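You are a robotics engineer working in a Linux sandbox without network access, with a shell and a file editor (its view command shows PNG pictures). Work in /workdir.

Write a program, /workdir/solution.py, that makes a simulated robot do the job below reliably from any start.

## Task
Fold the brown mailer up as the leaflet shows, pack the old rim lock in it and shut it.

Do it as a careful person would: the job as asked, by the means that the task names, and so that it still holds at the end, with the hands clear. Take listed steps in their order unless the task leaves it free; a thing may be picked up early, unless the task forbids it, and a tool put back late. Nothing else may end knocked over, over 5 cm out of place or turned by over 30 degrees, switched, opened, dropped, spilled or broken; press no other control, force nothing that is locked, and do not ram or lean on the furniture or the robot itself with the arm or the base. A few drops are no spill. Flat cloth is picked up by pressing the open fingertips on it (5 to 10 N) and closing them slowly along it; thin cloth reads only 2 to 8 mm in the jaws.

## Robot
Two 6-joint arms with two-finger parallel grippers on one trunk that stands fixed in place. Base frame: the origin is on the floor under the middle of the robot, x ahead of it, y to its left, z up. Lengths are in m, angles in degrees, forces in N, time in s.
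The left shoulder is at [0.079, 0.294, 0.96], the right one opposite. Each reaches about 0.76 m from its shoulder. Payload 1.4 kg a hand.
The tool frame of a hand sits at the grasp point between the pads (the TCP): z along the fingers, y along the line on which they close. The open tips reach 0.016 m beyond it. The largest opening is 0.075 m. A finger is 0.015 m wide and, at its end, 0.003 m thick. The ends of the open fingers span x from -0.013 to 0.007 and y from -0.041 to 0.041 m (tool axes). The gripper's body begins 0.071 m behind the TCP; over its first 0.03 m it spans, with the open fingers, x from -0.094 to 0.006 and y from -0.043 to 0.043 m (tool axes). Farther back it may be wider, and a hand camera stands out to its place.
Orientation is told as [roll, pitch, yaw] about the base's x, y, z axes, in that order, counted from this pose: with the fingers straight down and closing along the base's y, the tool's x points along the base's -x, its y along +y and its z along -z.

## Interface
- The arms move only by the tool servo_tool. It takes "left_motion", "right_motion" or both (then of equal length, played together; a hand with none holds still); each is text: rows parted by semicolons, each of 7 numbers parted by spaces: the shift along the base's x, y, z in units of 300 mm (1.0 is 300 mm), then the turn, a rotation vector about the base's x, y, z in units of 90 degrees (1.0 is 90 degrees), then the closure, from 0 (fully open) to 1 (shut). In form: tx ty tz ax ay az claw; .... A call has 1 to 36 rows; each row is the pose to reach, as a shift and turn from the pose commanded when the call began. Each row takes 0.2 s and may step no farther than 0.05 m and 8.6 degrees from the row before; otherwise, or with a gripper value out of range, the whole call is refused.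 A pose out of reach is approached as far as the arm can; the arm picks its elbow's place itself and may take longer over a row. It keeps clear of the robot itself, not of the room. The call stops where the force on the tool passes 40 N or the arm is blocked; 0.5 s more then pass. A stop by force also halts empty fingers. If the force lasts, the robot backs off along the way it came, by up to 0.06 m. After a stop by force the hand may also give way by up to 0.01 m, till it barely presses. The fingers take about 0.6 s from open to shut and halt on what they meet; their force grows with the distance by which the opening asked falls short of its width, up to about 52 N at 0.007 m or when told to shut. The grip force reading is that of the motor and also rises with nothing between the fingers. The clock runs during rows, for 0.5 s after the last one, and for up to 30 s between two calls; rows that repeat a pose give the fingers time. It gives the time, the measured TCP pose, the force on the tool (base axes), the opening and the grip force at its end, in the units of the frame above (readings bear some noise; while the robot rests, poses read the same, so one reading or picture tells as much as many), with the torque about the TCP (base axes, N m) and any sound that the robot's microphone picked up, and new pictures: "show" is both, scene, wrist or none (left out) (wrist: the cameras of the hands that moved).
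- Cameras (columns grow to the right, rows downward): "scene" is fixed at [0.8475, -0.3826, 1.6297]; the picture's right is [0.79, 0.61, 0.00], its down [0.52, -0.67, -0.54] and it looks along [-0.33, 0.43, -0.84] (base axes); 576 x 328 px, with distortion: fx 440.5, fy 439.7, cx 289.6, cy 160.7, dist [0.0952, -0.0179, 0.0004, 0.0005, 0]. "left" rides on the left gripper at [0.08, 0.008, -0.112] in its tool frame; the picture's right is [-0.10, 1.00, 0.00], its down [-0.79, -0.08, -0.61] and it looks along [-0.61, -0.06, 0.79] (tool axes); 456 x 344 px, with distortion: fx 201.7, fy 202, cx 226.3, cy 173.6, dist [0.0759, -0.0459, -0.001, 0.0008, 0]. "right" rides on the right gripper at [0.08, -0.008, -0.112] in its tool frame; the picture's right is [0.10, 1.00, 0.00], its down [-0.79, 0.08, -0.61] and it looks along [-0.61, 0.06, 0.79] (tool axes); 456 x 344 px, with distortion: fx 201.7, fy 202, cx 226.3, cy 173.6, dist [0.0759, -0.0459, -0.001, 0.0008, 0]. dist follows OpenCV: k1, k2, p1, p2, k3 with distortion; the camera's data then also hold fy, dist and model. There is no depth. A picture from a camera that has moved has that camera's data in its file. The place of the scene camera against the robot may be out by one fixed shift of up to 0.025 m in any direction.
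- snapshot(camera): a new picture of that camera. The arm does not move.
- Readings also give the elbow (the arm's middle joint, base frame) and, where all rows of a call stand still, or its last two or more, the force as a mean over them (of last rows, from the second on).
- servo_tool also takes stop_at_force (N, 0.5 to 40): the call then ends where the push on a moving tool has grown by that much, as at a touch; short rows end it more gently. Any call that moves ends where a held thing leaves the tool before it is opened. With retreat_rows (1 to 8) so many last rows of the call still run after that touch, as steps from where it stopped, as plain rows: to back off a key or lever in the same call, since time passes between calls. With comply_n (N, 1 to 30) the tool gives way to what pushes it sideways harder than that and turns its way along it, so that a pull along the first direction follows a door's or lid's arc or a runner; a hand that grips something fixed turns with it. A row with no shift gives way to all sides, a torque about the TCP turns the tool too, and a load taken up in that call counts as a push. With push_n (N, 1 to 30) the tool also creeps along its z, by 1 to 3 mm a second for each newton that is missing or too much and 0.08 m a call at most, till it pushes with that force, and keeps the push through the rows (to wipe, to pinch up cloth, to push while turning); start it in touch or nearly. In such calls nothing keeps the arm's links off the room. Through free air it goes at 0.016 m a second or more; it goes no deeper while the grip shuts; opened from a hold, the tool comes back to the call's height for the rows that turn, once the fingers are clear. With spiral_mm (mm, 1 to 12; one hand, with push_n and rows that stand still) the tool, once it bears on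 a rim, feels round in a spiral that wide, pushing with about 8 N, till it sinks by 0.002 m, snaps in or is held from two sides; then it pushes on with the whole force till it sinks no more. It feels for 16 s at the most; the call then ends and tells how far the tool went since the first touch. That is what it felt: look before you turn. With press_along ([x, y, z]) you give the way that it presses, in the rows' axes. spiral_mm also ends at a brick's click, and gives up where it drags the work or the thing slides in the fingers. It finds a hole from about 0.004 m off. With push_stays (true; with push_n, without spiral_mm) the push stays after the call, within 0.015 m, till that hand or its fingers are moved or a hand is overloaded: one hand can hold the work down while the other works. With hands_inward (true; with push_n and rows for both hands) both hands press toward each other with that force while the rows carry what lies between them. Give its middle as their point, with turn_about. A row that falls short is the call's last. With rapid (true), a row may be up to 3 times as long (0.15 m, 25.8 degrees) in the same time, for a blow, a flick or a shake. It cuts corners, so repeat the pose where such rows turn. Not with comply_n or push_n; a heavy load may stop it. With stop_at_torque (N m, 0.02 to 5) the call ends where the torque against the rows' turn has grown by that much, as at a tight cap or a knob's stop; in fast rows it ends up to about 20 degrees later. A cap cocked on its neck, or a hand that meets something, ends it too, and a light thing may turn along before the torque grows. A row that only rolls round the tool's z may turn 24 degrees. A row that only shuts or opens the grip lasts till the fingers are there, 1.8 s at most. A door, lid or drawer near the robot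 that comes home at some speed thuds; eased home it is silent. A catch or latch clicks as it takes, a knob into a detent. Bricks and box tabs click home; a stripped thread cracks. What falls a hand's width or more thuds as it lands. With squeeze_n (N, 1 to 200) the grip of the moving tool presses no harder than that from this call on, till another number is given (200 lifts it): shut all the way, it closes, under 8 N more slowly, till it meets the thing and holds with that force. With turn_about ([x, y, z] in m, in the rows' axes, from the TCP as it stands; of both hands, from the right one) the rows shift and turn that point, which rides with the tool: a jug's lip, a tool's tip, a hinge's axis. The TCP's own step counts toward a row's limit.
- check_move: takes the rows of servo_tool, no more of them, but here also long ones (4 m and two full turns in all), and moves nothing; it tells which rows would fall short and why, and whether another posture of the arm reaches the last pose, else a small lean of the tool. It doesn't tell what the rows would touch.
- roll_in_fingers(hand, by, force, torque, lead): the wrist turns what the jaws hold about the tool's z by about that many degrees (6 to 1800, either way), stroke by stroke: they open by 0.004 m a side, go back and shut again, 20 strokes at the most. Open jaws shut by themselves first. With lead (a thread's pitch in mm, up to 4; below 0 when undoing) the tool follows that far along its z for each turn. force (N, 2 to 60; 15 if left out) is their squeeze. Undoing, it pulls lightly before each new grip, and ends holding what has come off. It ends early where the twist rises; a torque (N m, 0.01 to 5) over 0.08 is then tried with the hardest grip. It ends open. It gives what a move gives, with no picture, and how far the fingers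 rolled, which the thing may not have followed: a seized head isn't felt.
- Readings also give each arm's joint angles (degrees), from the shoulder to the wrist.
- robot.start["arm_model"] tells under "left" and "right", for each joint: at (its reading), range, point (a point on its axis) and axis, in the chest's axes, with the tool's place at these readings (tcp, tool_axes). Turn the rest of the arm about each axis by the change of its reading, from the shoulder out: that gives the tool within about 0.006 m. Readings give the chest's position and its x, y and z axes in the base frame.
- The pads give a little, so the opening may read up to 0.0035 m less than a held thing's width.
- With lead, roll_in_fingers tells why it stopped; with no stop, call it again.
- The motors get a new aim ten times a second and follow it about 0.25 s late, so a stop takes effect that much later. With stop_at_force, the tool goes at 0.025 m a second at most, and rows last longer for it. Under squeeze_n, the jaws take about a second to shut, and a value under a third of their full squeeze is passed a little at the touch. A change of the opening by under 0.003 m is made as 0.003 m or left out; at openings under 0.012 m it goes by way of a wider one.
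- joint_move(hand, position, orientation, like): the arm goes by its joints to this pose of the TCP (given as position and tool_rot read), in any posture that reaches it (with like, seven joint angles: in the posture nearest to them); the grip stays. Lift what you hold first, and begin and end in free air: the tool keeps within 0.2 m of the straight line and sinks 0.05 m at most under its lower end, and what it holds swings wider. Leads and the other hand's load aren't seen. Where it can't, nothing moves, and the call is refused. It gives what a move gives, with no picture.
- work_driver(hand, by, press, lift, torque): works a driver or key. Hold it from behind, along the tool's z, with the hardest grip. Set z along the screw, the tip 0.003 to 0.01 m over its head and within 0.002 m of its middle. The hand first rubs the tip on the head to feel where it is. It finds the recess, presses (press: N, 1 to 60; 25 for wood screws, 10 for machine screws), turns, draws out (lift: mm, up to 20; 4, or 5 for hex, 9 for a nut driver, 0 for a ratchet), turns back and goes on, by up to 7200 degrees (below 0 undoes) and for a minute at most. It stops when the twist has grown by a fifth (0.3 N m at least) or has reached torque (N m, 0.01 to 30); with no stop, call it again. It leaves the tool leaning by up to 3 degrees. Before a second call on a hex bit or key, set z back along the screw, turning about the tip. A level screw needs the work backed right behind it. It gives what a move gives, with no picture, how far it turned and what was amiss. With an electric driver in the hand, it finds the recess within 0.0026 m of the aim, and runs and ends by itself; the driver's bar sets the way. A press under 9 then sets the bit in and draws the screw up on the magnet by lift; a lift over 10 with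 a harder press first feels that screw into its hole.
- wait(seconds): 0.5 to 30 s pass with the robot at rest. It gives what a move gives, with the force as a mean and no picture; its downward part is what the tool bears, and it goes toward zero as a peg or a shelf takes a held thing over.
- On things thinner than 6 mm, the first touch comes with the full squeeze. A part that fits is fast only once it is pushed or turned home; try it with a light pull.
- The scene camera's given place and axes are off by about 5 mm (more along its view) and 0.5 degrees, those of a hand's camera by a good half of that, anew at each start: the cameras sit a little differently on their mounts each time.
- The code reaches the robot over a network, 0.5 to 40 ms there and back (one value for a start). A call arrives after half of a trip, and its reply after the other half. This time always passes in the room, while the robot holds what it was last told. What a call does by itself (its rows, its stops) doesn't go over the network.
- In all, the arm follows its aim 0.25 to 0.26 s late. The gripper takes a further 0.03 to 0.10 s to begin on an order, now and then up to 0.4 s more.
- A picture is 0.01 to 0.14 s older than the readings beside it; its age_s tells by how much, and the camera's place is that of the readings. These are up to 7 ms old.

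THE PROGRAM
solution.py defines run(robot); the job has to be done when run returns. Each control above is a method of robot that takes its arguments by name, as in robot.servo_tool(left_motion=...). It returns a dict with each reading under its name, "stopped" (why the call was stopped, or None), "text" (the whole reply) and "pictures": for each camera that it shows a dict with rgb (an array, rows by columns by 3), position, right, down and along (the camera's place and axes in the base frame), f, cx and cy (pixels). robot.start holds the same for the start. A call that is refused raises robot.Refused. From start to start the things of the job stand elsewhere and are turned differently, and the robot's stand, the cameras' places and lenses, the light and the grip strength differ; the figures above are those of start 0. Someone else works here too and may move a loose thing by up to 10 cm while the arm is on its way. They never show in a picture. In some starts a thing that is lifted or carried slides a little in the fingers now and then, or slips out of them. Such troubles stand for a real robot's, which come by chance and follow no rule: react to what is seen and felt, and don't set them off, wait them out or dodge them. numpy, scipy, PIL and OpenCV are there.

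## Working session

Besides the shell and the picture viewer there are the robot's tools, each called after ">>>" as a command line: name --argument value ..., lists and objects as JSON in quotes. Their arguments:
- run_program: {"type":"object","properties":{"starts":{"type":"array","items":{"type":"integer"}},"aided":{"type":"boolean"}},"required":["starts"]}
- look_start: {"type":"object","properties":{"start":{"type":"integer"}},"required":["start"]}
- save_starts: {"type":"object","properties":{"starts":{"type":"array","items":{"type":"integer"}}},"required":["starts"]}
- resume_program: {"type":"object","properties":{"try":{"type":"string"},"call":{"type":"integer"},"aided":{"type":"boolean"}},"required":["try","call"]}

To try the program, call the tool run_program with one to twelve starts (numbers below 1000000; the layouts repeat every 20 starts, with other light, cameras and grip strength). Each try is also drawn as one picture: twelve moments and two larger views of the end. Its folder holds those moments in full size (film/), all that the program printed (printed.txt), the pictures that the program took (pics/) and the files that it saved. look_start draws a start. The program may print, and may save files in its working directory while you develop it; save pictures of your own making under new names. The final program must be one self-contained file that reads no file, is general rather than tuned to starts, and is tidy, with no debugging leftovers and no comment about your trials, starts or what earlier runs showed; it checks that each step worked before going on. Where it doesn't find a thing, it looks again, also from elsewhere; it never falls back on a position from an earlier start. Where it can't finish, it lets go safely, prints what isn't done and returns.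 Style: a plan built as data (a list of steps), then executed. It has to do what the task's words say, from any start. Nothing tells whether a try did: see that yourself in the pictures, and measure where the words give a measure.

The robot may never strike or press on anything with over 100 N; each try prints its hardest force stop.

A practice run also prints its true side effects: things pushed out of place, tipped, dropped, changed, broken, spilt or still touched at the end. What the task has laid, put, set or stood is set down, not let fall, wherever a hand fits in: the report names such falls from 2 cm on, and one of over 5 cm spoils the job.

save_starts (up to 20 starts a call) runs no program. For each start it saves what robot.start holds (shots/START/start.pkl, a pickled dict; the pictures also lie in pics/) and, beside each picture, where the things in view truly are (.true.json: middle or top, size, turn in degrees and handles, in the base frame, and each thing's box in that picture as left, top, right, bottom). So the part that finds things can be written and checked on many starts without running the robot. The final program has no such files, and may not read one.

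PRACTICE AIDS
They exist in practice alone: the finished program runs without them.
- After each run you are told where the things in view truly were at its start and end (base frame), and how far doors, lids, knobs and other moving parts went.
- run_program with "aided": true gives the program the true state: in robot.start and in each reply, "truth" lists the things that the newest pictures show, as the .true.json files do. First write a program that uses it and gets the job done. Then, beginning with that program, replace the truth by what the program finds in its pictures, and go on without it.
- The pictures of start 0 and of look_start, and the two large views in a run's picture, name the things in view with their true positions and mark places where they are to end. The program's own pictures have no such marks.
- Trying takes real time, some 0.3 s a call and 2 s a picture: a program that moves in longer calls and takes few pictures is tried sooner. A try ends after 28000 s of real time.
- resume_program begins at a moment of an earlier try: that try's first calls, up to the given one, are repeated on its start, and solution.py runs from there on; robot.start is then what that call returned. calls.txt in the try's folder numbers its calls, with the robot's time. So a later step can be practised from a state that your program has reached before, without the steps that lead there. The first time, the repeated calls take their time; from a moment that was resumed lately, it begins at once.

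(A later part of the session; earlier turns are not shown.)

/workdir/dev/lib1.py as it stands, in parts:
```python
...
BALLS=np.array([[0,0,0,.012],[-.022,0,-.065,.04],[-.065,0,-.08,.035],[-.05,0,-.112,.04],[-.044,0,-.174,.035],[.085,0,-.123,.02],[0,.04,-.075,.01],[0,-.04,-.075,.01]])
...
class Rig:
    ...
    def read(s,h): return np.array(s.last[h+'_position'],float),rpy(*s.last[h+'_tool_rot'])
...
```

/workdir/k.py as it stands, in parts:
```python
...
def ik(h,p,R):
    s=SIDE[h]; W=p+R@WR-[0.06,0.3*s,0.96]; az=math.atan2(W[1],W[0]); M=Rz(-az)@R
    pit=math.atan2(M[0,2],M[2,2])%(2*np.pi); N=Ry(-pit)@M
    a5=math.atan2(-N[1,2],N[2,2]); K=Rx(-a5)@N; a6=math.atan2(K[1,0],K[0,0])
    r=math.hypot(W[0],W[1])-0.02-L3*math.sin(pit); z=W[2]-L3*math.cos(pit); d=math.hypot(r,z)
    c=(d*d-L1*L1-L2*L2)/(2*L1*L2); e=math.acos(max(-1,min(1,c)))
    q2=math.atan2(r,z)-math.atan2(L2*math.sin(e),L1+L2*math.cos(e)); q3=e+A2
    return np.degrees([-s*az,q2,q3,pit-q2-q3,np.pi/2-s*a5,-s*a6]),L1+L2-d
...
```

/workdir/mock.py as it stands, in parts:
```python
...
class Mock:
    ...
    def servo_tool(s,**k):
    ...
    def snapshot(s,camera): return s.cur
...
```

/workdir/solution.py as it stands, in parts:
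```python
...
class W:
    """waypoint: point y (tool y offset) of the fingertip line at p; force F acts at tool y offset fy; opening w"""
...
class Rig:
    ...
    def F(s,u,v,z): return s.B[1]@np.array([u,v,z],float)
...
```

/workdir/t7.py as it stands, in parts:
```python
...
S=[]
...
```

```bash
cd /workdir; cat t7.py; ls dev; python3 - <<'E'
import pickle
D=pickle.load(open('runs/017_start18/D.pkl','rb')); print(len(D)); 
for d in D[:3]: print(d)
E
cat dev/e7.py | head -40
```

```text
import pickle,glob,re,collections
from k import *
from scipy.optimize import least_squares
D=pickle.load(open(sorted(glob.glob('runs/*/D.pkl'))[-1],'rb'))
S=[]
for h,L,t in D:
    m=re.search(r"\(row (\d+): the arm would meet the robot's body; short by ([\d.]+) m and ([\d.]+)",t)
    if h!='both' and m and int(m[1])>1:
        p,R=L[int(m[1])-1]; S.append((h,p+[float(m[2]),0,0],R,float(m[3])))
print(len(S))
p=np.array([s[1] for s in S]); R=np.array([s[2] for s in S]); sg=np.array([SIDE[s[0]] for s in S])
def links(h,p,R):
    q=ik(h,p,R)[0]; _,_,pts,ax=chain(h,q); return pts,ax
PA=[links(*s[:3]) for s in S]; pts=np.array([x[0] for x in PA]); ax=np.array([x[1] for x in PA])
def plate(P,X,z0,z1):
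    d=np.stack([P[...,0]-X,np.maximum(P[...,2]-z1,z0-P[...,2])],-1)
    return np.linalg.norm(np.maximum(d,0),axis=-1)+np.minimum(d.max(-1),0)
init=np.array([[0.09,0,-0.12,0.03],[-0.044,0,-0.166,0.04],[-0.044,0.05,-0.085,0.03],[-0.044,-0.05,-0.085,0.03],[0,0,0,0.01],[-0.085,0,-0.085,0.03],[0.03,0,-0.12,0.02],[0.13,0,-0.16,0.02],[-0.044,0,-0.12,0.04]])
def f(x,arg=False):
    X,z0,z1=x[:3]; B=x[3:].reshape(-1,4); d=[]
    for b in B:
        v=np.stack([np.full(len(p),b[0]),b[1]*sg,np.full(len(p),b[2])],-1)
        d.append(plate(p+np.einsum('nij,nj->ni',R,v),X,z0,z1)-b[3]-0.01)
    d=np.array(d)
    return d.argmin(0) if arg else np.r_[d.min(0)*1000,(x[3:]-init.ravel())*20]
r=least_squares(f,np.r_[0.12,0.82,0.9,init.ravel()],loss='soft_l1',f_scale=2)
print(r.x[:3].round(3)); print(np.c_[r.x[3:].reshape(-1,4).round(3),np.bincount(f(r.x,True),minlength=len(init))]); e=f(r.x)[:len(p)]; print(np.percentile(e,[1,5,25,50,75,95,99]).round(1))
print('tip x pct',np.percentile(p[:,0],[5,25,50,75,95]).round(3))
n=0
for h,L,t in D:
    if h=='both' and 'other arm' in t:
        n+=1
        if n<25: print(re.findall(r"(left|right) hand would fall short: row ([\d, ]+) \(row \d+: the arm would meet the other arm; short by ([\d.]+)",t))
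base.py
e1.py
e10.py
e11.py
e12.py
e2.py
e3.py
e4.py
e5.py
e6.py
e7.py
e8.py
e9.py
kin.py
lib0.py
lib1.py
1400
('left', [(array([0.38      , 0.23217701, 0.77777014]), array([[-0.55329048, -0.82922509,  0.07909104],
       [-0.83073239,  0.55628236,  0.02082363],
       [-0.06126443, -0.05418198, -0.99664988]])), (array([0.372     , 0.23217701, 0.77777014]), array([[-0.55329048, -0.82922509,  0.07909104],
       [-0.83073239,  0.55628236,  0.02082363],
       [-0.06126443, -0.05418198, -0.99664988]])), (array([0.364     , 0.23217701, 0.77777014]), array([[-0.55329048, -0.82922509,  0.07909104],
       [-0.83073239,  0.55628236,  0.02082363],
       [-0.06126443, -0.05418198, -0.99664988]])), (array([0.356     , 0.23217701, 0.77777014]), array([[-0.55329048, -0.82922509,  0.07909104],
       [-0.83073239,  0.55628236,  0.02082363],
       [-0.06126443, -0.05418198, -0.99664988]])), (array([0.348     , 0.23217701, 0.77777014]), array([[-0.55329048, -0.82922509,  0.07909104],
       [-0.83073239,  0.55628236,  0.02082363],
       [-0.06126443, -0.05418198, -0.99664988]])), (array([0.34      , 0.23217701, 0.77777014]), array([[-0.55329048, -0.82922509,  0.07909104],
       [-0.83073239,  0.55628236,  0.02082363],
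       [-0.06126443, -0.05418198, -0.99664988]])), (array([0.332     , 0.23217701, 0.77777014]), array([[-0.55329048, -0.82922509,  0.07909104],
       [-0.83073239,  0.55628236,  0.02082363],
       [-0.06126443, -0.05418198, -0.99664988]])), (array([0.324     , 0.23217701, 0.77777014]), array([[-0.55329048, -0.82922509,  0.07909104],
       [-0.83073239,  0.55628236,  0.02082363],
       [-0.06126443, -0.05418198, -0.99664988]])), (array([0.316     , 0.23217701, 0.77777014]), array([[-0.55329048, -0.82922509,  0.07909104],
       [-0.83073239,  0.55628236,  0.02082363],
       [-0.06126443, -0.05418198, -0.99664988]])), (array([0.308     , 0.23217701, 0.77777014]), array([[-0.55329048, -0.82922509,  0.07909104],
       [-0.83073239,  0.55628236,  0.02082363],
       [-0.06126443, -0.05418198, -0.99664988]])), (array([0.3       , 0.23217701, 0.77777014]), array([[-0.55329048, -0.82922509,  0.07909104],
       [-0.83073239,  0.55628236,  0.02082363],
       [-0.06126443, -0.05418198, -0.99664988]])), (array([0.292     , 0.23217701, 0.77777014]), array([[-0.55329048, -0.82922509,  0.07909104],
       [-0.83073239,  0.55628236,  0.02082363],
       [-0.06126443, -0.05418198, -0.99664988]])), (array([0.284     , 0.23217701, 0.77777014]), array([[-0.55329048, -0.82922509,  0.07909104],
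       [-0.83073239,  0.55628236,  0.02082363],
       [-0.06126443, -0.05418198, -0.99664988]])), (array([0.276     , 0.23217701, 0.77777014]), array([[-0.55329048, -0.82922509,  0.07909104],
       [-0.83073239,  0.55628236,  0.02082363],
       [-0.06126443, -0.05418198, -0.99664988]])), (array([0.268     , 0.23217701, 0.77777014]), array([[-0.55329048, -0.82922509,  0.07909104],
       [-0.83073239,  0.55628236,  0.02082363],
       [-0.06126443, -0.05418198, -0.99664988]])), (array([0.26      , 0.23217701, 0.77777014]), array([[-0.55329048, -0.82922509,  0.07909104],
       [-0.83073239,  0.55628236,  0.02082363],
       [-0.06126443, -0.05418198, -0.99664988]])), (array([0.252     , 0.23217701, 0.77777014]), array([[-0.55329048, -0.82922509,  0.07909104],
       [-0.83073239,  0.55628236,  0.02082363],
       [-0.06126443, -0.05418198, -0.99664988]])), (array([0.244     , 0.23217701, 0.77777014]), array([[-0.55329048, -0.82922509,  0.07909104],
       [-0.83073239,  0.55628236,  0.02082363],
       [-0.06126443, -0.05418198, -0.99664988]])), (array([0.236     , 0.23217701, 0.77777014]), array([[-0.55329048, -0.82922509,  0.07909104],
       [-0.83073239,  0.55628236,  0.02082363],
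       [-0.06126443, -0.05418198, -0.99664988]])), (array([0.228     , 0.23217701, 0.77777014]), array([[-0.55329048, -0.82922509,  0.07909104],
       [-0.83073239,  0.55628236,  0.02082363],
       [-0.06126443, -0.05418198, -0.99664988]])), (array([0.22      , 0.23217701, 0.77777014]), array([[-0.55329048, -0.82922509,  0.07909104],
       [-0.83073239,  0.55628236,  0.02082363],
       [-0.06126443, -0.05418198, -0.99664988]])), (array([0.212     , 0.23217701, 0.77777014]), array([[-0.55329048, -0.82922509,  0.07909104],
       [-0.83073239,  0.55628236,  0.02082363],
       [-0.06126443, -0.05418198, -0.99664988]])), (array([0.204     , 0.23217701, 0.77777014]), array([[-0.55329048, -0.82922509,  0.07909104],
       [-0.83073239,  0.55628236,  0.02082363],
       [-0.06126443, -0.05418198, -0.99664988]])), (array([0.196     , 0.23217701, 0.77777014]), array([[-0.55329048, -0.82922509,  0.07909104],
       [-0.83073239,  0.55628236,  0.02082363],
       [-0.06126443, -0.05418198, -0.99664988]])), (array([0.188     , 0.23217701, 0.77777014]), array([[-0.55329048, -0.82922509,  0.07909104],
       [-0.83073239,  0.55628236,  0.02082363],
       [-0.06126443, -0.05418198, -0.99664988]])), (array([0.18      , 0.23217701, 0.77777014]), array([[-0.55329048, -0.82922509,  0.07909104],
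       [-0.83073239,  0.55628236,  0.02082363],
       [-0.06126443, -0.05418198, -0.99664988]])), (array([0.172     , 0.23217701, 0.77777014]), array([[-0.55329048, -0.82922509,  0.07909104],
       [-0.83073239,  0.55628236,  0.02082363],
       [-0.06126443, -0.05418198, -0.99664988]])), (array([0.164     , 0.23217701, 0.77777014]), array([[-0.55329048, -0.82922509,  0.07909104],
       [-0.83073239,  0.55628236,  0.02082363],
       [-0.06126443, -0.05418198, -0.99664988]]))], "left hand would fall short: row 24, 25, 26, 27, 28 (row 24: the arm would meet the robot's body; short by 0.01 m and 0.0 degrees; no clear posture reaches the last pose from here)")
('left', [(array([0.38      , 0.39765335, 0.82492901]), array([[ 0.39367238, -0.9158182 , -0.07936673],
       [-0.74398322, -0.26671317, -0.61266063],
       [ 0.53991761,  0.30023508, -0.78635099]])), (array([0.372     , 0.39765335, 0.82492901]), array([[ 0.39367238, -0.9158182 , -0.07936673],
       [-0.74398322, -0.26671317, -0.61266063],
       [ 0.53991761,  0.30023508, -0.78635099]])), (array([0.364     , 0.39765335, 0.82492901]), array([[ 0.39367238, -0.9158182 , -0.07936673],
       [-0.74398322, -0.26671317, -0.61266063],
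       [ 0.53991761,  0.30023508, -0.78635099]])), (array([0.356     , 0.39765335, 0.82492901]), array([[ 0.39367238, -0.9158182 , -0.07936673],
       [-0.74398322, -0.26671317, -0.61266063],
       [ 0.53991761,  0.30023508, -0.78635099]])), (array([0.348     , 0.39765335, 0.82492901]), array([[ 0.39367238, -0.9158182 , -0.07936673],
       [-0.74398322, -0.26671317, -0.61266063],
       [ 0.53991761,  0.30023508, -0.78635099]])), (array([0.34      , 0.39765335, 0.82492901]), array([[ 0.39367238, -0.9158182 , -0.07936673],
       [-0.74398322, -0.26671317, -0.61266063],
       [ 0.53991761,  0.30023508, -0.78635099]])), (array([0.332     , 0.39765335, 0.82492901]), array([[ 0.39367238, -0.9158182 , -0.07936673],
       [-0.74398322, -0.26671317, -0.61266063],
       [ 0.53991761,  0.30023508, -0.78635099]])), (array([0.324     , 0.39765335, 0.82492901]), array([[ 0.39367238, -0.9158182 , -0.07936673],
       [-0.74398322, -0.26671317, -0.61266063],
       [ 0.53991761,  0.30023508, -0.78635099]])), (array([0.316     , 0.39765335, 0.82492901]), array([[ 0.39367238, -0.9158182 , -0.07936673],
       [-0.74398322, -0.26671317, -0.61266063],
       [ 0.53991761,  0.30023508, -0.78635099]])), (array([0.308     , 0.39765335, 0.82492901]), array([[ 0.39367238, -0.9158182 , -0.07936673],
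       [-0.74398322, -0.26671317, -0.61266063],
       [ 0.53991761,  0.30023508, -0.78635099]])), (array([0.3       , 0.39765335, 0.82492901]), array([[ 0.39367238, -0.9158182 , -0.07936673],
       [-0.74398322, -0.26671317, -0.61266063],
       [ 0.53991761,  0.30023508, -0.78635099]])), (array([0.292     , 0.39765335, 0.82492901]), array([[ 0.39367238, -0.9158182 , -0.07936673],
       [-0.74398322, -0.26671317, -0.61266063],
       [ 0.53991761,  0.30023508, -0.78635099]])), (array([0.284     , 0.39765335, 0.82492901]), array([[ 0.39367238, -0.9158182 , -0.07936673],
       [-0.74398322, -0.26671317, -0.61266063],
       [ 0.53991761,  0.30023508, -0.78635099]])), (array([0.276     , 0.39765335, 0.82492901]), array([[ 0.39367238, -0.9158182 , -0.07936673],
       [-0.74398322, -0.26671317, -0.61266063],
       [ 0.53991761,  0.30023508, -0.78635099]])), (array([0.268     , 0.39765335, 0.82492901]), array([[ 0.39367238, -0.9158182 , -0.07936673],
       [-0.74398322, -0.26671317, -0.61266063],
       [ 0.53991761,  0.30023508, -0.78635099]])), (array([0.26      , 0.39765335, 0.82492901]), array([[ 0.39367238, -0.9158182 , -0.07936673],
       [-0.74398322, -0.26671317, -0.61266063],
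       [ 0.53991761,  0.30023508, -0.78635099]])), (array([0.252     , 0.39765335, 0.82492901]), array([[ 0.39367238, -0.9158182 , -0.07936673],
       [-0.74398322, -0.26671317, -0.61266063],
       [ 0.53991761,  0.30023508, -0.78635099]])), (array([0.244     , 0.39765335, 0.82492901]), array([[ 0.39367238, -0.9158182 , -0.07936673],
       [-0.74398322, -0.26671317, -0.61266063],
       [ 0.53991761,  0.30023508, -0.78635099]])), (array([0.236     , 0.39765335, 0.82492901]), array([[ 0.39367238, -0.9158182 , -0.07936673],
       [-0.74398322, -0.26671317, -0.61266063],
       [ 0.53991761,  0.30023508, -0.78635099]])), (array([0.228     , 0.39765335, 0.82492901]), array([[ 0.39367238, -0.9158182 , -0.07936673],
       [-0.74398322, -0.26671317, -0.61266063],
       [ 0.53991761,  0.30023508, -0.78635099]])), (array([0.22      , 0.39765335, 0.82492901]), array([[ 0.39367238, -0.9158182 , -0.07936673],
       [-0.74398322, -0.26671317, -0.61266063],
       [ 0.53991761,  0.30023508, -0.78635099]])), (array([0.212     , 0.39765335, 0.82492901]), array([[ 0.39367238, -0.9158182 , -0.07936673],
       [-0.74398322, -0.26671317, -0.61266063],
       [ 0.53991761,  0.30023508, -0.78635099]])), (array([0.204     , 0.39765335, 0.82492901]), array([[ 0.39367238, -0.9158182 , -0.07936673],
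       [-0.74398322, -0.26671317, -0.61266063],
       [ 0.53991761,  0.30023508, -0.78635099]])), (array([0.196     , 0.39765335, 0.82492901]), array([[ 0.39367238, -0.9158182 , -0.07936673],
       [-0.74398322, -0.26671317, -0.61266063],
       [ 0.53991761,  0.30023508, -0.78635099]])), (array([0.188     , 0.39765335, 0.82492901]), array([[ 0.39367238, -0.9158182 , -0.07936673],
       [-0.74398322, -0.26671317, -0.61266063],
       [ 0.53991761,  0.30023508, -0.78635099]])), (array([0.18      , 0.39765335, 0.82492901]), array([[ 0.39367238, -0.9158182 , -0.07936673],
       [-0.74398322, -0.26671317, -0.61266063],
       [ 0.53991761,  0.30023508, -0.78635099]])), (array([0.172     , 0.39765335, 0.82492901]), array([[ 0.39367238, -0.9158182 , -0.07936673],
       [-0.74398322, -0.26671317, -0.61266063],
       [ 0.53991761,  0.30023508, -0.78635099]])), (array([0.164     , 0.39765335, 0.82492901]), array([[ 0.39367238, -0.9158182 , -0.07936673],
       [-0.74398322, -0.26671317, -0.61266063],
       [ 0.53991761,  0.30023508, -0.78635099]])), (array([0.156     , 0.39765335, 0.82492901]), array([[ 0.39367238, -0.9158182 , -0.07936673],
       [-0.74398322, -0.26671317, -0.61266063],
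       [ 0.53991761,  0.30023508, -0.78635099]])), (array([0.148     , 0.39765335, 0.82492901]), array([[ 0.39367238, -0.9158182 , -0.07936673],
       [-0.74398322, -0.26671317, -0.61266063],
       [ 0.53991761,  0.30023508, -0.78635099]])), (array([0.14      , 0.39765335, 0.82492901]), array([[ 0.39367238, -0.9158182 , -0.07936673],
       [-0.74398322, -0.26671317, -0.61266063],
       [ 0.53991761,  0.30023508, -0.78635099]])), (array([0.132     , 0.39765335, 0.82492901]), array([[ 0.39367238, -0.9158182 , -0.07936673],
       [-0.74398322, -0.26671317, -0.61266063],
       [ 0.53991761,  0.30023508, -0.78635099]])), (array([0.124     , 0.39765335, 0.82492901]), array([[ 0.39367238, -0.9158182 , -0.07936673],
       [-0.74398322, -0.26671317, -0.61266063],
       [ 0.53991761,  0.30023508, -0.78635099]])), (array([0.116     , 0.39765335, 0.82492901]), array([[ 0.39367238, -0.9158182 , -0.07936673],
       [-0.74398322, -0.26671317, -0.61266063],
       [ 0.53991761,  0.30023508, -0.78635099]])), (array([0.108     , 0.39765335, 0.82492901]), array([[ 0.39367238, -0.9158182 , -0.07936673],
       [-0.74398322, -0.26671317, -0.61266063],
       [ 0.53991761,  0.30023508, -0.78635099]])), (array([0.1       , 0.39765335, 0.82492901]), array([[ 0.39367238, -0.9158182 , -0.07936673],
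       [-0.74398322, -0.26671317, -0.61266063],
       [ 0.53991761,  0.30023508, -0.78635099]]))], "left hand would fall short: row 26, 27, 28, 29, 30, 31, 32, 33, 34, 35, 36 (row 26: the arm would meet the robot's body; short by 0.005 m and 0.0 degrees; no clear posture reaches the last pose from here)")
('left', [(array([0.38      , 0.33951213, 0.74038339]), array([[-0.5455902 , -0.83440727,  0.07807593],
       [-0.83712572,  0.53823756, -0.09757491],
       [ 0.03939381, -0.11859528, -0.99216092]])), (array([0.372     , 0.33951213, 0.74038339]), array([[-0.5455902 , -0.83440727,  0.07807593],
       [-0.83712572,  0.53823756, -0.09757491],
       [ 0.03939381, -0.11859528, -0.99216092]])), (array([0.364     , 0.33951213, 0.74038339]), array([[-0.5455902 , -0.83440727,  0.07807593],
       [-0.83712572,  0.53823756, -0.09757491],
       [ 0.03939381, -0.11859528, -0.99216092]])), (array([0.356     , 0.33951213, 0.74038339]), array([[-0.5455902 , -0.83440727,  0.07807593],
       [-0.83712572,  0.53823756, -0.09757491],
       [ 0.03939381, -0.11859528, -0.99216092]])), (array([0.348     , 0.33951213, 0.74038339]), array([[-0.5455902 , -0.83440727,  0.07807593],
       [-0.83712572,  0.53823756, -0.09757491],
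       [ 0.03939381, -0.11859528, -0.99216092]])), (array([0.34      , 0.33951213, 0.74038339]), array([[-0.5455902 , -0.83440727,  0.07807593],
       [-0.83712572,  0.53823756, -0.09757491],
       [ 0.03939381, -0.11859528, -0.99216092]])), (array([0.332     , 0.33951213, 0.74038339]), array([[-0.5455902 , -0.83440727,  0.07807593],
       [-0.83712572,  0.53823756, -0.09757491],
       [ 0.03939381, -0.11859528, -0.99216092]])), (array([0.324     , 0.33951213, 0.74038339]), array([[-0.5455902 , -0.83440727,  0.07807593],
       [-0.83712572,  0.53823756, -0.09757491],
       [ 0.03939381, -0.11859528, -0.99216092]])), (array([0.316     , 0.33951213, 0.74038339]), array([[-0.5455902 , -0.83440727,  0.07807593],
       [-0.83712572,  0.53823756, -0.09757491],
       [ 0.03939381, -0.11859528, -0.99216092]])), (array([0.308     , 0.33951213, 0.74038339]), array([[-0.5455902 , -0.83440727,  0.07807593],
       [-0.83712572,  0.53823756, -0.09757491],
       [ 0.03939381, -0.11859528, -0.99216092]])), (array([0.3       , 0.33951213, 0.74038339]), array([[-0.5455902 , -0.83440727,  0.07807593],
       [-0.83712572,  0.53823756, -0.09757491],
       [ 0.03939381, -0.11859528, -0.99216092]])), (array([0.292     , 0.33951213, 0.74038339]), array([[-0.5455902 , -0.83440727,  0.07807593],
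       [-0.83712572,  0.53823756, -0.09757491],
       [ 0.03939381, -0.11859528, -0.99216092]])), (array([0.284     , 0.33951213, 0.74038339]), array([[-0.5455902 , -0.83440727,  0.07807593],
       [-0.83712572,  0.53823756, -0.09757491],
       [ 0.03939381, -0.11859528, -0.99216092]])), (array([0.276     , 0.33951213, 0.74038339]), array([[-0.5455902 , -0.83440727,  0.07807593],
       [-0.83712572,  0.53823756, -0.09757491],
       [ 0.03939381, -0.11859528, -0.99216092]])), (array([0.268     , 0.33951213, 0.74038339]), array([[-0.5455902 , -0.83440727,  0.07807593],
       [-0.83712572,  0.53823756, -0.09757491],
       [ 0.03939381, -0.11859528, -0.99216092]])), (array([0.26      , 0.33951213, 0.74038339]), array([[-0.5455902 , -0.83440727,  0.07807593],
       [-0.83712572,  0.53823756, -0.09757491],
       [ 0.03939381, -0.11859528, -0.99216092]])), (array([0.252     , 0.33951213, 0.74038339]), array([[-0.5455902 , -0.83440727,  0.07807593],
       [-0.83712572,  0.53823756, -0.09757491],
       [ 0.03939381, -0.11859528, -0.99216092]])), (array([0.244     , 0.33951213, 0.74038339]), array([[-0.5455902 , -0.83440727,  0.07807593],
       [-0.83712572,  0.53823756, -0.09757491],
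       [ 0.03939381, -0.11859528, -0.99216092]])), (array([0.236     , 0.33951213, 0.74038339]), array([[-0.5455902 , -0.83440727,  0.07807593],
       [-0.83712572,  0.53823756, -0.09757491],
       [ 0.03939381, -0.11859528, -0.99216092]])), (array([0.228     , 0.33951213, 0.74038339]), array([[-0.5455902 , -0.83440727,  0.07807593],
       [-0.83712572,  0.53823756, -0.09757491],
       [ 0.03939381, -0.11859528, -0.99216092]])), (array([0.22      , 0.33951213, 0.74038339]), array([[-0.5455902 , -0.83440727,  0.07807593],
       [-0.83712572,  0.53823756, -0.09757491],
       [ 0.03939381, -0.11859528, -0.99216092]])), (array([0.212     , 0.33951213, 0.74038339]), array([[-0.5455902 , -0.83440727,  0.07807593],
       [-0.83712572,  0.53823756, -0.09757491],
       [ 0.03939381, -0.11859528, -0.99216092]])), (array([0.204     , 0.33951213, 0.74038339]), array([[-0.5455902 , -0.83440727,  0.07807593],
       [-0.83712572,  0.53823756, -0.09757491],
       [ 0.03939381, -0.11859528, -0.99216092]])), (array([0.196     , 0.33951213, 0.74038339]), array([[-0.5455902 , -0.83440727,  0.07807593],
       [-0.83712572,  0.53823756, -0.09757491],
       [ 0.03939381, -0.11859528, -0.99216092]])), (array([0.188     , 0.33951213, 0.74038339]), array([[-0.5455902 , -0.83440727,  0.07807593],
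       [-0.83712572,  0.53823756, -0.09757491],
       [ 0.03939381, -0.11859528, -0.99216092]])), (array([0.18      , 0.33951213, 0.74038339]), array([[-0.5455902 , -0.83440727,  0.07807593],
       [-0.83712572,  0.53823756, -0.09757491],
       [ 0.03939381, -0.11859528, -0.99216092]])), (array([0.172     , 0.33951213, 0.74038339]), array([[-0.5455902 , -0.83440727,  0.07807593],
       [-0.83712572,  0.53823756, -0.09757491],
       [ 0.03939381, -0.11859528, -0.99216092]])), (array([0.164     , 0.33951213, 0.74038339]), array([[-0.5455902 , -0.83440727,  0.07807593],
       [-0.83712572,  0.53823756, -0.09757491],
       [ 0.03939381, -0.11859528, -0.99216092]])), (array([0.156     , 0.33951213, 0.74038339]), array([[-0.5455902 , -0.83440727,  0.07807593],
       [-0.83712572,  0.53823756, -0.09757491],
       [ 0.03939381, -0.11859528, -0.99216092]])), (array([0.148     , 0.33951213, 0.74038339]), array([[-0.5455902 , -0.83440727,  0.07807593],
       [-0.83712572,  0.53823756, -0.09757491],
       [ 0.03939381, -0.11859528, -0.99216092]])), (array([0.14      , 0.33951213, 0.74038339]), array([[-0.5455902 , -0.83440727,  0.07807593],
       [-0.83712572,  0.53823756, -0.09757491],
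       [ 0.03939381, -0.11859528, -0.99216092]])), (array([0.132     , 0.33951213, 0.74038339]), array([[-0.5455902 , -0.83440727,  0.07807593],
       [-0.83712572,  0.53823756, -0.09757491],
       [ 0.03939381, -0.11859528, -0.99216092]]))], "left hand would fall short: row 19, 20, 21, 22, 23, 24, 25, 26, 27, 28, 29, 30, 31, 32 (row 19: the arm would meet the robot's body; short by 0.005 m and 0.0 degrees; no clear posture reaches the last pose from here)")
def rows(g,h,L):
    p0,Ra=g.cmd[h]
    return ';'.join(' '.join('%.6f'%x for x in [*((p-p0)/0.3),*(Rot.from_matrix(R@Ra.T).as_rotvec()/(np.pi/2)),1]) for p,R in L)
def ok(h,p,R):
    q,sl=ik(h,p,R); return sl>0.01 and np.all(q>QLIM[:,0]+5) and np.all(q<QLIM[:,1]-5)
def rnd(rng,h,p,maxt=55):
    for k in range(200):
        t=rng.uniform(0,2*np.pi); az=np.arctan2(p[1]-0.3*SIDE[h],p[0]-0.06)
        R=rv(np.array([np.sin(t),-np.cos(t),0])*maxt*rng.uniform()**0.6)@Rz(az+rng.uniform(-1.9,1.9))@R0
        if ok(h,p,R): return R
def run(robot):
    g=Rig(robot); rng=np.random.default_rng(0); D=[]; R=rpy(0,0,0)
    for h in SIDE:
        o='left' if h=='right' else 'right'
        g.go(**{h:(np.array([0.38,0.2*SIDE[h],0.98]),R),o:(np.array([0.3,0.6*SIDE[o],0.98]),rpy(0,0,50*SIDE[o]))},claw={'left':1,'right':1})
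        n=0
        while n<350:
            y=rng.uniform(-0.15,0.45)*SIDE[h]; z=rng.uniform(0.74,0.88); p=np.array([0.38,y,z]); R1=rnd(rng,h,p)
            if R1 is None: continue
            L=[(p-[0.008*i,0,0],R1) for i in range(36)]
            k=[ok(h,*x) for x in L]+[False]; L=L[:k.index(False)]
            if len(L)<12: continue
            try: r=robot.check_move(**{h+'_motion':rows(g,h,L)})
            except robot.Refused as e: g.out(e); continue
            D.append((h,L,r['text'])); n+=1
    g.go(left=(np.array([0.36,0.2,0.9]),R),right=(np.array([0.36,-0.2,0.9]),R))
    n=0
    while n<700:
        c=np.array([rng.uniform(0.33,0.45),rng.uniform(-0.1,0.15),0.78]); a=rng.uniform(-1.2,1.2); d=np.array([np.sin(a),np.cos(a),rng.uniform(-0.2,0.2)])
        Rl=rnd(rng,'left',c,45); Rr=rnd(rng,'right',c,45)
        if Rl is None or Rr is None: continue
        A=[(c+d*(0.14-0.004*i),Rl) for i in range(36)]; B=[(c-d*(0.14-0.004*i),Rr) for i in range(36)]
        if not all(ok('left',*x) for x in A[::5]) or not all(ok('right',*x) for x in B[::5]): continue
        try: r=robot.check_move(left_motion=rows(g,'left',A),right_motion=rows(g,'right',B))
        except robot.Refused as e: g.out(e); continue
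        D.append(('both',(A,B),r['text'])); n+=1
    pickle.dump(D,open('D.pkl','wb')); g.dump()
```

```bash
cd /workdir; sed -i '/^n=0/,$d' t7.py; cat >> t7.py <<'E'
exec(open('dev/lib1.py').read().split('class W')[0])
def pm(h,p,R):
    P=p+BALLS[:,:3]@R.T; d=np.stack([P[:,0]-0.153,np.maximum(P[:,2]-0.855,0.805-P[:,2])],-1)
    return 1000*(np.linalg.norm(np.maximum(d,0),axis=-1)+np.minimum(d.max(-1),0)-BALLS[:,3]-0.01).min()
m=np.array([pm(*s[:3]) for s in S]); print('old',np.percentile(m,[1,5,25,50,75,95,99]).round(1))
for k in np.argsort(-e)[:8]: print(round(e[k]),S[k][0],S[k][1].round(3),np.round(ik(*S[k][:3])[0]),pts[k][3].round(2))
L=pickle.load(open('runs/030_start3/log.pkl','rb')); c=L[-1][2]['left']; print(c[0].round(3),pm('left',*c),np.round(ik('left',*c)[0]))
L=pickle.load(open('runs/027_start3/log.pkl','rb')); c=L[-1][2]['left']; print(c[0].round(3),pm('left',*c),np.round(ik('left',*c)[0]))
E
python3 t7.py
```

```text
620
[0.153 0.805 0.855]
[[ 1.11e-01 -5.00e-02 -8.50e-02 -3.10e-02  1.90e+01]
 [-4.10e-02 -1.00e-03 -1.74e-01  3.10e-02  2.10e+01]
 [ 7.00e-03  4.40e-02 -6.90e-02 -5.00e-03  3.20e+01]
 [-2.20e-02 -3.00e-03 -6.50e-02  3.80e-02  1.41e+02]
 [-2.00e-03  1.00e-03  0.00e+00  1.20e-02  1.78e+02]
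 [-6.90e-02 -1.80e-02 -7.70e-02  2.90e-02  7.30e+01]
 [ 3.00e-03  9.00e-03 -1.11e-01  1.80e-02  0.00e+00]
 [ 8.50e-02  1.20e-02 -1.23e-01  1.50e-02  1.41e+02]
 [-5.30e-02  8.00e-03 -1.12e-01  3.90e-02  1.50e+01]]
[-23.2  -6.4  -1.9  -0.    2.1  12.4  41.2]
tip x pct [0.165 0.174 0.196 0.252 0.31 ]
old [-37.  -12.7  -6.7  -3.    1.8  14.   38.2]
50 left [0.231 0.263 0.825] [ 19.  -3. 145.  35.  97.   0.] [0.25 0.23 1.07]
47 left [0.221 0.415 0.852] [-36. -15. 147.  32.  92.   9.] [0.2 0.4 1.1]
45 right [ 0.215 -0.342  0.874] [-20. -31. 151.  43.  78. -33.] [ 0.18 -0.34  1.12]
44 right [ 0.222 -0.281  0.878] [ 44.  -7. 145.  48. 126.  -4.] [ 0.2  -0.16  1.08]
44 right [ 0.221 -0.364  0.864] [ 14.  -1. 144.  45. 133.  23.] [ 0.26 -0.25  1.06]
43 left [0.215 0.207 0.858] [ 17.  -8. 142.  42.  75.   1.] [0.25 0.24 1.09]
41 right [ 0.213 -0.312  0.864] [-20. -32. 155.  42.  67. -36.] [ 0.17 -0.34  1.1 ]
41 right [ 0.233 -0.278  0.87 ] [-36.   4. 145.  44.  46.   8.] [ 0.23 -0.43  1.04]
[0.268 0.164 0.747] -12.851408710986503 [ 31.  20. 144.   4.  89.   7.]
[0.221 0.045 0.767] -1.0559307530294375 [ 65.  29. 122.  25.  96. -30.]
```

```bash
cd /workdir; cat > dev/core.py <<'E'
import itertools
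import math
import pickle

import cv2
import numpy as np
from scipy.spatial.transform import Rotation

SIDE = {'left': 1, 'right': -1}
OTHER = {'left': 'right', 'right': 'left'}
TABLE = 0.740
OPEN = 75.0
DOWN = np.diag([-1.0, 1.0, -1.0])


def cs(degrees):
    return np.cos(np.radians(degrees)), np.sin(np.radians(degrees))


def spin(axis, degrees):
    """Rotation matrices about the x (0), y (1) or z (2) axis."""
    c, s = cs(np.asarray(degrees, float))
    m = np.zeros(c.shape + (3, 3))
    i, j = (axis + 1) % 3, (axis + 2) % 3
    m[..., axis, axis] = 1
    m[..., i, i] = m[..., j, j] = c
    m[..., j, i], m[..., i, j] = s, -s
    return m


def turn(vector):
    return Rotation.from_rotvec(np.radians(vector)).as_matrix()


def turn_of(matrix):
    return Rotation.from_matrix(matrix).as_rotvec(degrees=True)


def apply(matrix, vector):
    return (matrix @ np.asarray(vector, float)[..., None])[..., 0]


def unit(vector):
    vector = np.asarray(vector, float)
    return vector / max(np.linalg.norm(vector), 1e-9)


def wrap(degrees):
    return (degrees + 180) % 360 - 180


def hand(camera, lean=0.0, toward=0.0):
    """Tool axes: the camera faces azimuth `camera`, then the fingers lean to point `toward`."""
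    c, s = cs(toward)
    return turn(np.array([s, -c, 0]) * lean) @ spin(2, camera - 180) @ DOWN


# ---------------------------------------------------------------- the arms

UPPER, FORE, WRIST, BEND = 0.2639, 0.2523, 0.074, 13.77
WRIST_AT = np.array([-0.0442, 0, -0.1662])
TIP = np.array([0.0005, 0, 0.0155])
LIMITS = np.array([[-148, 173], [-88, 118], [2, 142], [-88, 88], [2, 178], [-118, 118]], float)
STIFFNESS = np.array([80, 80, 80, 10, 10, 10.0])
STICTION = np.array([0.25, 0.7, 0.43, 0.4, 0.4, 0.35])
BALLS = np.array([[0, 0, 0, .012], [-.022, 0, -.065, .04], [-.065, 0, -.08, .035], [-.05, 0, -.112, .04],
                  [-.044, 0, -.174, .035], [.085, 0, -.123, .02], [0, .04, -.075, .01], [0, -.04, -.075, .01]])
HULL = np.array([[0, 0, .005, .008], [-.01, 0, -.025, .022], [-.022, 0, -.065, .04], [-.065, 0, -.08, .035],
                 [-.05, 0, -.112, .045], [-.044, 0, -.166, .088], [.085, 0, -.123, .028], [.04, 0, -.12, .025],
                 [0, .045, -.085, .018], [0, -.045, -.085, .018]])


def forward(arm, q):
    """TCP, tool axes, and a point on and the direction of each joint's axis."""
    s = SIDE[arm]
    q = np.moveaxis(np.asarray(q, float), -1, 0)
    swing = spin(2, -s * q[0])
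    base = np.broadcast_to([0.06, 0.3 * s, 0.96], swing.shape[:-1])
    shoulder = base + 0.02 * swing[..., 0]
    elbow = shoulder + UPPER * (swing @ spin(1, q[1]))[..., 2]
    knuckle = elbow + FORE * (swing @ spin(1, q[1] + q[2] - BEND))[..., 2]
    pitched = swing @ spin(1, q[1] + q[2] + q[3])
    wrist = knuckle + WRIST * pitched[..., 2]
    axes = pitched @ spin(0, -s * (q[4] - 90)) @ spin(2, -s * q[5])
    across = swing[..., 1]
    return (wrist - axes @ WRIST_AT, axes, np.stack([base, shoulder, elbow, knuckle, wrist, wrist], -2),
            np.stack([-s * swing[..., 2], across, across, across, -s * pitched[..., 0], -s * axes[..., 2]], -2))


def inverse(arm, tcp, axes):
    """Joint angles, and by how much the arm is short of being stretched out."""
    s = SIDE[arm]
    w = tcp + axes @ WRIST_AT - [0.06, 0.3 * s, 0.96]
    swing = np.degrees(np.arctan2(w[..., 1], w[..., 0]))
    m = spin(2, -swing) @ axes
    pitch = np.degrees(np.arctan2(m[..., 0, 2], m[..., 2, 2])) % 360
    m = spin(1, -pitch) @ m
    yaw = np.degrees(np.arctan2(-m[..., 1, 2], m[..., 2, 2]))
    m = spin(0, -yaw) @ m
    roll = np.degrees(np.arctan2(m[..., 1, 0], m[..., 0, 0]))
    c, n = cs(pitch)
    r, z = np.hypot(w[..., 0], w[..., 1]) - 0.02 - WRIST * n, w[..., 2] - WRIST * c
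    far = np.hypot(r, z)
    e = np.arccos(np.clip((far ** 2 - UPPER ** 2 - FORE ** 2) / (2 * UPPER * FORE), -1, 1))
    q1 = np.degrees(np.arctan2(r, z) - np.arctan2(FORE * np.sin(e), UPPER + FORE * np.cos(e)))
    q2 = np.degrees(e) + BEND
    return np.stack([-s * swing, q1, q2, pitch - q1 - q2, 90 - s * yaw, -s * roll], -1), UPPER + FORE - far


def deflection(arm, q, point, force):
    """How far the soft joints must be commanded past q to push with `force` at `point`."""
    _, _, origins, axes = forward(arm, q)
    return np.degrees(apply(np.cross(axes, point[..., None, :] - origins), force) / STIFFNESS)


def balls(shape, tcp, axes):
    return tcp[..., None, :] + shape[:, :3] @ np.swapaxes(axes, -1, -2)


def margin(arm, tcp, axes, point=None, force=None):
    """Room in mm before a pose meets the arm's reach, a joint's end or the robot's mounting plate."""
    q, slack = inverse(arm, tcp, axes)
    if force is not None and np.any(force):
        q = q + deflection(arm, q, point, force)
        tcp, axes = forward(arm, q)[:2]
    at = balls(BALLS, tcp, axes)
    dx, dz = at[..., 0] - 0.153, np.maximum(at[..., 2] - 0.855, 0.805 - at[..., 2])
    plate = np.hypot(np.maximum(dx, 0), np.maximum(dz, 0)) + np.minimum(np.maximum(dx, dz), 0) - BALLS[:, 3] - 0.018
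    ends = np.minimum(q - LIMITS[:, 0], LIMITS[:, 1] - q).min(-1)
    return np.minimum(np.minimum(2000 * (slack - 0.003), 1000 * plate.min(-1)), 3 * (ends - 2))


def apart(one, two):
    """Room in mm between two hands, each given as (tcp, axes)."""
    a, b = balls(HULL, *one), balls(HULL, *two)
    gaps = np.linalg.norm(a[..., :, None, :] - b[..., None, :, :], axis=-1) - HULL[:, 3, None] - HULL[:, 3]
    return 1000 * gaps.min((-1, -2))


class Way:
    """A waypoint in mm: where the fingertips are, the tool's axes, the push, and the opening.

    `finger` is -1 or 1 to place one fingertip at the point, 0 to place the middle between them."""

    def __init__(self, at, axes, push=(0, 0, 0), gap=0.0, finger=0.0):
        self.at, self.axes, self.push = np.array(at, float), axes, np.array(push, float)
        self.gap, self.finger = gap, finger

    def but(self, **changes):
        return Way(**{**self.__dict__, **changes})

    def by(self, *shift):
        return self.but(at=self.at + shift)

    def slack(self):
        return self.but(push=(0, 0, 0))

    def on(self, pose):
        """From the frame of a thing at pose (x, y, yaw) to the frame of the table."""
        m = spin(2, pose[2])
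        return self.but(at=m @ self.at + [1000 * pose[0], 1000 * pose[1], 0], axes=m @ self.axes, push=m @ self.push)

    def toward(self, other, t):
        def mix(name):
            return getattr(self, name) * (1 - t) + getattr(other, name) * t
        axes = turn(turn_of(other.axes @ self.axes.T) * t) @ self.axes
        return Way(mix('at'), axes, mix('push'), mix('gap'), mix('finger'))

    @property
    def point(self):
        return self.at / 1000 + [0, 0, TABLE]

    @property
    def tcp(self):
        return self.point - self.axes @ (TIP + [0, self.finger * self.gap / 2000, 0])


def room(arm, ways, poses):
    """The least margin along the ways, for each pose (x, y, yaw) of the frame they are given in."""
    poses = np.atleast_2d(poses)
    m = spin(2, poses[:, 2])[:, None]
    shift = (poses * [1, 1, 0])[:, None]
    tcp, point, push = (apply(m, np.array([getattr(w, name) for w in ways])) for name in ('tcp', 'point', 'push'))
    return margin(arm, tcp + shift, m @ np.array([w.axes for w in ways]), point + shift, push).min(-1)
E
cat > dev/rig.py <<'E'


class Trouble(Exception):
    pass


class Arms:
    """Moves the hands along waypoints, making up for the joints' offsets, friction and softness."""

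    def __init__(self, robot):
        self.robot, self.last = robot, robot.start
        self.offset = {arm: np.zeros(6) for arm in SIDE}
        self.heading = {arm: np.zeros(6) for arm in SIDE}
        self.command = {arm: self.reading(arm) for arm in SIDE}
        self.aim = {arm: self.where(arm, Way((0, 0, 0), DOWN, gap=OPEN)) for arm in SIDE}

    def reading(self, arm):
        axes = Rotation.from_euler('xyz', self.last[arm + '_tool_rot'], degrees=True).as_matrix() @ DOWN
        return np.array(self.last[arm + '_position'], float), axes

    def pose(self, arm):
        return forward(arm, inverse(arm, *self.reading(arm))[0] + self.offset[arm])[:2]

    def where(self, arm, like=None):
        like = like or self.aim[arm]
        tcp, axes = self.pose(arm)
        point = tcp + axes @ (TIP + [0, like.finger * like.gap / 2000, 0])
        return like.but(at=(point - [0, 0, TABLE]) * 1000, axes=axes, push=(0, 0, 0))

    def width(self, arm):
        return 1000 * self.last[arm + '_width']

    def force(self, arm):
        q = inverse(arm, *self.reading(arm))[0]
        lag = inverse(arm, *self.command[arm])[0] - q - STICTION * self.heading[arm]
        _, _, origins, axes = forward(arm, q + self.offset[arm])
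        arms = np.cross(axes, self.where(arm).point - origins) / (np.radians(STICTION) * STIFFNESS)[:, None]
        return np.linalg.lstsq(arms, lag / STICTION, rcond=None)[0]

    def go(self, paths, step=30.0, swing=7.0, dwell=0, **options):
        """Both hands run through their waypoints together, at most `step` mm and `swing` degrees a row."""
        paths = {arm: [self.aim[arm]] + ([ways] if isinstance(ways, Way) else list(ways))
                 for arm, ways in paths.items()}
        rows = {arm: [] for arm in paths}
        for k in range(max(map(len, paths.values())) - 1):
            legs = {arm: (ways[min(k, len(ways) - 1)], ways[min(k + 1, len(ways) - 1)]) for arm, ways in paths.items()}
            count = max(math.ceil(max(1000 * np.linalg.norm(b.tcp - a.tcp) / step,
                                      np.linalg.norm(turn_of(b.axes @ a.axes.T)) / swing, 0.2)
                                  + np.linalg.norm(b.push - a.push) / 4 - 0.1) for a, b in legs.values())
            for arm, (a, b) in legs.items():
                rows[arm] += [a.toward(b, (i + 1) / count) for i in range(count)]
        self.check(rows)
        orders = {arm: self.orders(arm, ways + ways[-1:] * dwell) for arm, ways in rows.items()}
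        for first in range(0, len(next(iter(orders.values()))), 36):
            self.send({arm: some[first:first + 36] for arm, some in orders.items()}, options)
        self.aim.update({arm: ways[-1] for arm, ways in rows.items()})

    def check(self, rows):
        pass

    def orders(self, arm, ways):
        before = inverse(arm, self.aim[arm].tcp, self.aim[arm].axes)[0]
        orders = []
        for way in ways:
            q = inverse(arm, way.tcp, way.axes)[0]
            self.heading[arm] = np.clip(self.heading[arm] + (q - before) / 0.2, -1, 1)
            before = q
            q = q - self.offset[arm] + STICTION * self.heading[arm] + deflection(arm, q, way.point, way.push)
            orders.append((*forward(arm, q)[:2], float(np.clip(1 - way.gap / OPEN, 0, 1))))
        return orders

    def send(self, orders, options):
        motions = {}
        for arm, some in orders.items():
            tcp, axes = self.command[arm]
            motions[arm + '_motion'] = ';'.join(
                ' '.join('%.6f' % x for x in (*(p - tcp) / 0.3, *turn_of(m @ axes.T) / 90, claw)) for p, m, claw in some)
        self.last = self.robot.servo_tool(**motions, **options)
        self.command.update({arm: some[-1][:2] for arm, some in orders.items()})
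        short = [key + ' ' + str(text) for key, text in self.last.items() if 'out of reach' in key]
        if self.last['stopped'] or short:
            raise Trouble(self.last['stopped'] or short[0])
E
cat > dev/dbg.py <<'E'


DQ={'left':np.array([-0.15,-0.07,0.31,0.34,1.18,-2.29]),'right':np.array([0.45,-0.09,0.5,-0.48,1.61,-2.25])}
class Dev(Arms):
    def __init__(s,robot,state=None):
        Arms.__init__(s,robot); s.log=[]; s.n=0; s.T={}; s.offset=DQ; s.aim={h:s.where(h) for h in SIDE}; s.mock=type(robot).__name__=='Mock'
        if state:
            d=pickle.load(open(state,'rb')); d['aim']={h:Way(**a) for h,a in d['aim'].items()}; d.pop('mock'); s.__dict__.update(d)
        s.note(s.last); s.see()
    def mark(s,name):
        d={k:v for k,v in s.__dict__.items() if k not in('robot','log')}; d['aim']={h:a.__dict__ for h,a in s.aim.items()}
        pickle.dump(d,open(name+'.pkl','wb')); s.out('MARK',name,'call',s.n)
    def out(s,*a): print(*a,file=open('out.txt','a'))
    def note(s,r):
        for t in r.get('truth',[]): s.T[t['name'].replace('brown mailer ','')]=t
    def send(s,o,k):
        s.n+=1
        try: Arms.send(s,o,k)
        finally: s.note(s.last)
        for l in s.last['text'].split('\n'):
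            if 'sound' in l or 'click' in l or 'hear' in l: s.out('  SOUND',l)
    def check(s,rows):
        n=len(next(iter(rows.values()))); W={h:rows.get(h,[s.aim[h]]*n) for h in SIDE}
        cl=apart(*[(np.array([a.tcp for a in W[h]]),np.array([a.axes for a in W[h]])) for h in SIDE]).min()
        if cl<0: s.out('  CLOSE %.0f'%cl)
        for h in rows:
            m=[room(h,[a],(0,0,0))[0] for a in rows[h]]; a=rows[h][int(np.argmin(m))]
            if min(m)<-10: raise Trouble('REACH %s %.0f at %s q %s'%(h,min(m),a.at.round(),inverse(h,a.tcp,a.axes)[0].round()))
    def snap(s,cam,tag=''):
        r=s.robot.snapshot(camera=cam); s.n+=1; s.note(r); s.log.append((tag,cam,r,s.last)); return r
    def dump(s): pickle.dump(s.log,open('log.pkl','wb'))
    def see(s): m=s.T['brown mailer']; s.B=np.array([*m['centre'][:2],m['yaw']]); return s.B
    def pretend(s,pose):
        if s.mock:
            for t in s.robot.cur['truth']+[s.T['brown mailer']]:
                if t['name']=='brown mailer': t.update(centre=[*pose[:2],.741],yaw=pose[2])
        s.see()
    def do(s,paths,**k): s.go({h:[a.on(s.B) for a in ([w] if isinstance(w,Way) else w)] for h,w in paths.items()},**k)
    def say(s,tag,*hs):
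        A=spin(2,-s.B[2]); c=np.array([*s.B[:2]*1000,0]); m=s.T['brown mailer']; f=lambda x:'('+' '.join('%.0f'%(y+0.) for y in np.round(x)+0)+')'
        o='%s box%s %.0f/%s'%(tag,f(A@((np.array(m['centre'])-[0,0,.7415])*1000-c)),m['yaw']-s.B[2],m['tilt'])
        for h in hs:
            a=s.where(h); o+=' |%s%s e%s F%s w%.0f'%(h[0],f(A@(a.at-c)),f(A@(a.at-s.aim[h].at)),f(A@s.force(h)),s.width(h))
        now={t['name'].replace('brown mailer ',''):t for t in s.last.get('truth',[])}
        s.out(o,' '.join('%s=%.0f'%(''.join(w[0] for w in k.split()),t['now']) for k,t in sorted(now.items()) if abs(t.get('now',0))>=1))
    def park(s,*hs): s.go({h:Way((300,360*SIDE[h],230),DOWN,gap=s.aim[h].gap) for h in hs})
    def up(s,h,z=90): a=s.aim[h].slack(); s.go({h:[a,a.by(0,0,z)]})
    def best(s,h,make,*opts):
        m,k,o=max((min(room(h,make(*o),s.B)[0],30)-k*.2,k,o) for k,o in enumerate(itertools.product(*opts))); s.out('plan',h,round(m),o); return make(*o)
    def holder(s,h,spots,work,f=18,leans=(0,15,30,40),towards=range(0,360,20),cams=range(0,360,30)):
        ws=(np.array([a.tcp for a in work]),np.array([a.axes for a in work])); best=(-999,)
        for (u,v),tl,to,cam in itertools.product(spots,leans,towards,cams):
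            if tl==0 and to: continue
            a=Way((u,v,3),hand(cam,tl,to),(0,0,-f)); low=(balls(HULL,a.tcp,a.axes)[2:,2]-HULL[2:,3]*[1,1,1,.6,1,1,1,1]).min()-TABLE
            m=min(apart((a.tcp,a.axes),ws).min(),low*2000,30)-tl*.2
            if m>best[0]: best=max(best,(min(m,room(h,[a,a.slack(),a.slack().by(0,0,80)],s.B)[0]-tl*.2),u,v,cam,tl,to))
        s.out('holder',h,np.round(best)); a=Way((*best[1:3],3),hand(*best[3:]))
        s.do({h:[a.by(0,0,90),a.by(0,0,12)]}); s.do({h:[a,a.but(push=(0,0,-f))]},step=8)
    def drag(s,poses,pts,f=7):
        B=s.see(); poses=[B]+[np.array(p) for p in poses]; A={}
        for h in SIDE:
            c=[Way((*pts[h],3),hand(cam,tl,to),(0,0,-f)) for tl in(0,15,30) for to in range(0,360 if tl else 1,30) for cam in range(0,360,30)]
            m=[min(room(h,[a,a.slack().by(0,0,80)],poses).min(),25)-k*.005 for k,a in enumerate(c)]; A[h]=c[np.argmax(m)]; s.out('plan drag',h,round(max(m)))
        s.do({h:[a.slack().by(0,0,90),a.slack().by(0,0,12)] for h,a in A.items()}); s.do({h:[a.slack(),a] for h,a in A.items()},step=8)
        err={h:(s.where(h).at-s.aim[h].at)*[1,1,0] for h in SIDE}
        for p in poses[1:]:
            T={h:A[h].on(p).by(*err[h]) for h in SIDE}; F={h:unit(T[h].at-s.aim[h].at)*f*.4+[0,0,-f] for h in SIDE}
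            s.go({h:[s.aim[h].but(push=F[h]),T[h].but(push=F[h])] for h in SIDE},step=12); s.B=p; s.say('drag',*SIDE)
        for k in range(2):
            s.go({h:s.aim[h].but(push=s.aim[h].push+(T[h].at-s.where(h).at)*[.2,.2,0]) for h in SIDE}); s.say('drag',*SIDE)
        s.go({h:[s.where(h),s.where(h).by(0,0,20),s.where(h).by(0,0,90)] for h in SIDE},step=20); s.say('dragged'); s.pretend(p)
E
cat > dev/e12.py <<'E'
def front(g,h='right'):
    U=45
    def make(to,flip):
        R=hand(to+flip,45,to); L=[Way((U,-118,30),R),Way((U,-114,-18),R),Way((U,-88,-20),R)]
        for a in (10,25,40):
            c,s=cs(a); L.append(Way((U,-49.5-47.5*c+13,47.5*s-18),R,(0,4*s,4*c)))
        for a in (60,80,100,120,140,160,172):
            c,s=cs(a); L.append(Way((U,-49.5-32*c-4*s,32*s-4*c+1.5),R,(0,6*s,6*c)))
        return L
    L=g.best(h,make,(90,110,125,135,70),(90,-90))
    g.holder(OTHER[h],[(-35,14)],L,18)
    g.do({h:L[:3]}); g.say('under',*SIDE)
    for a in L[3:]:
        g.do({h:a},step=10); g.say('f',h)
    g.do({h:a.but(push=(0,0,-12),at=(U,-17,6))},dwell=3); g.say('flat',h); g.snap('scene','flat')
    g.do({h:[L[k].slack().by(*unit(L[k].push)*-8) for k in(-2,-4,-6)]+[L[0].but(at=(U,-100,70))]},step=20); g.say('rest',h)
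def run(robot):
    g=Dev(robot)
    try:
        g.park(*SIDE)
        g.drag([(0.35,-0.02,-22),(0.34,-0.05,-35),(0.34,-0.08,-45)],{'left':(-95,150),'right':(165,0)})
        g.park('right'); g.mark('m1')
        front(g); g.up('left'); g.park(*SIDE); g.snap('scene'); g.mark('m2')
    except Trouble as e: g.out(e)
    finally: g.dump()
E
cat > mk.sh <<'E'
#!/bin/bash
cd /workdir; cat dev/core.py dev/rig.py dev/dbg.py dev/$1.py > solution.py
E
./mk.sh e12; python3 mock.py 3
```

```text
plan drag left 25
plan drag right 25
plan right 13 (135, 90)
holder left [ 30. -35.  14. 240.   0.   0.]
 t=52
```

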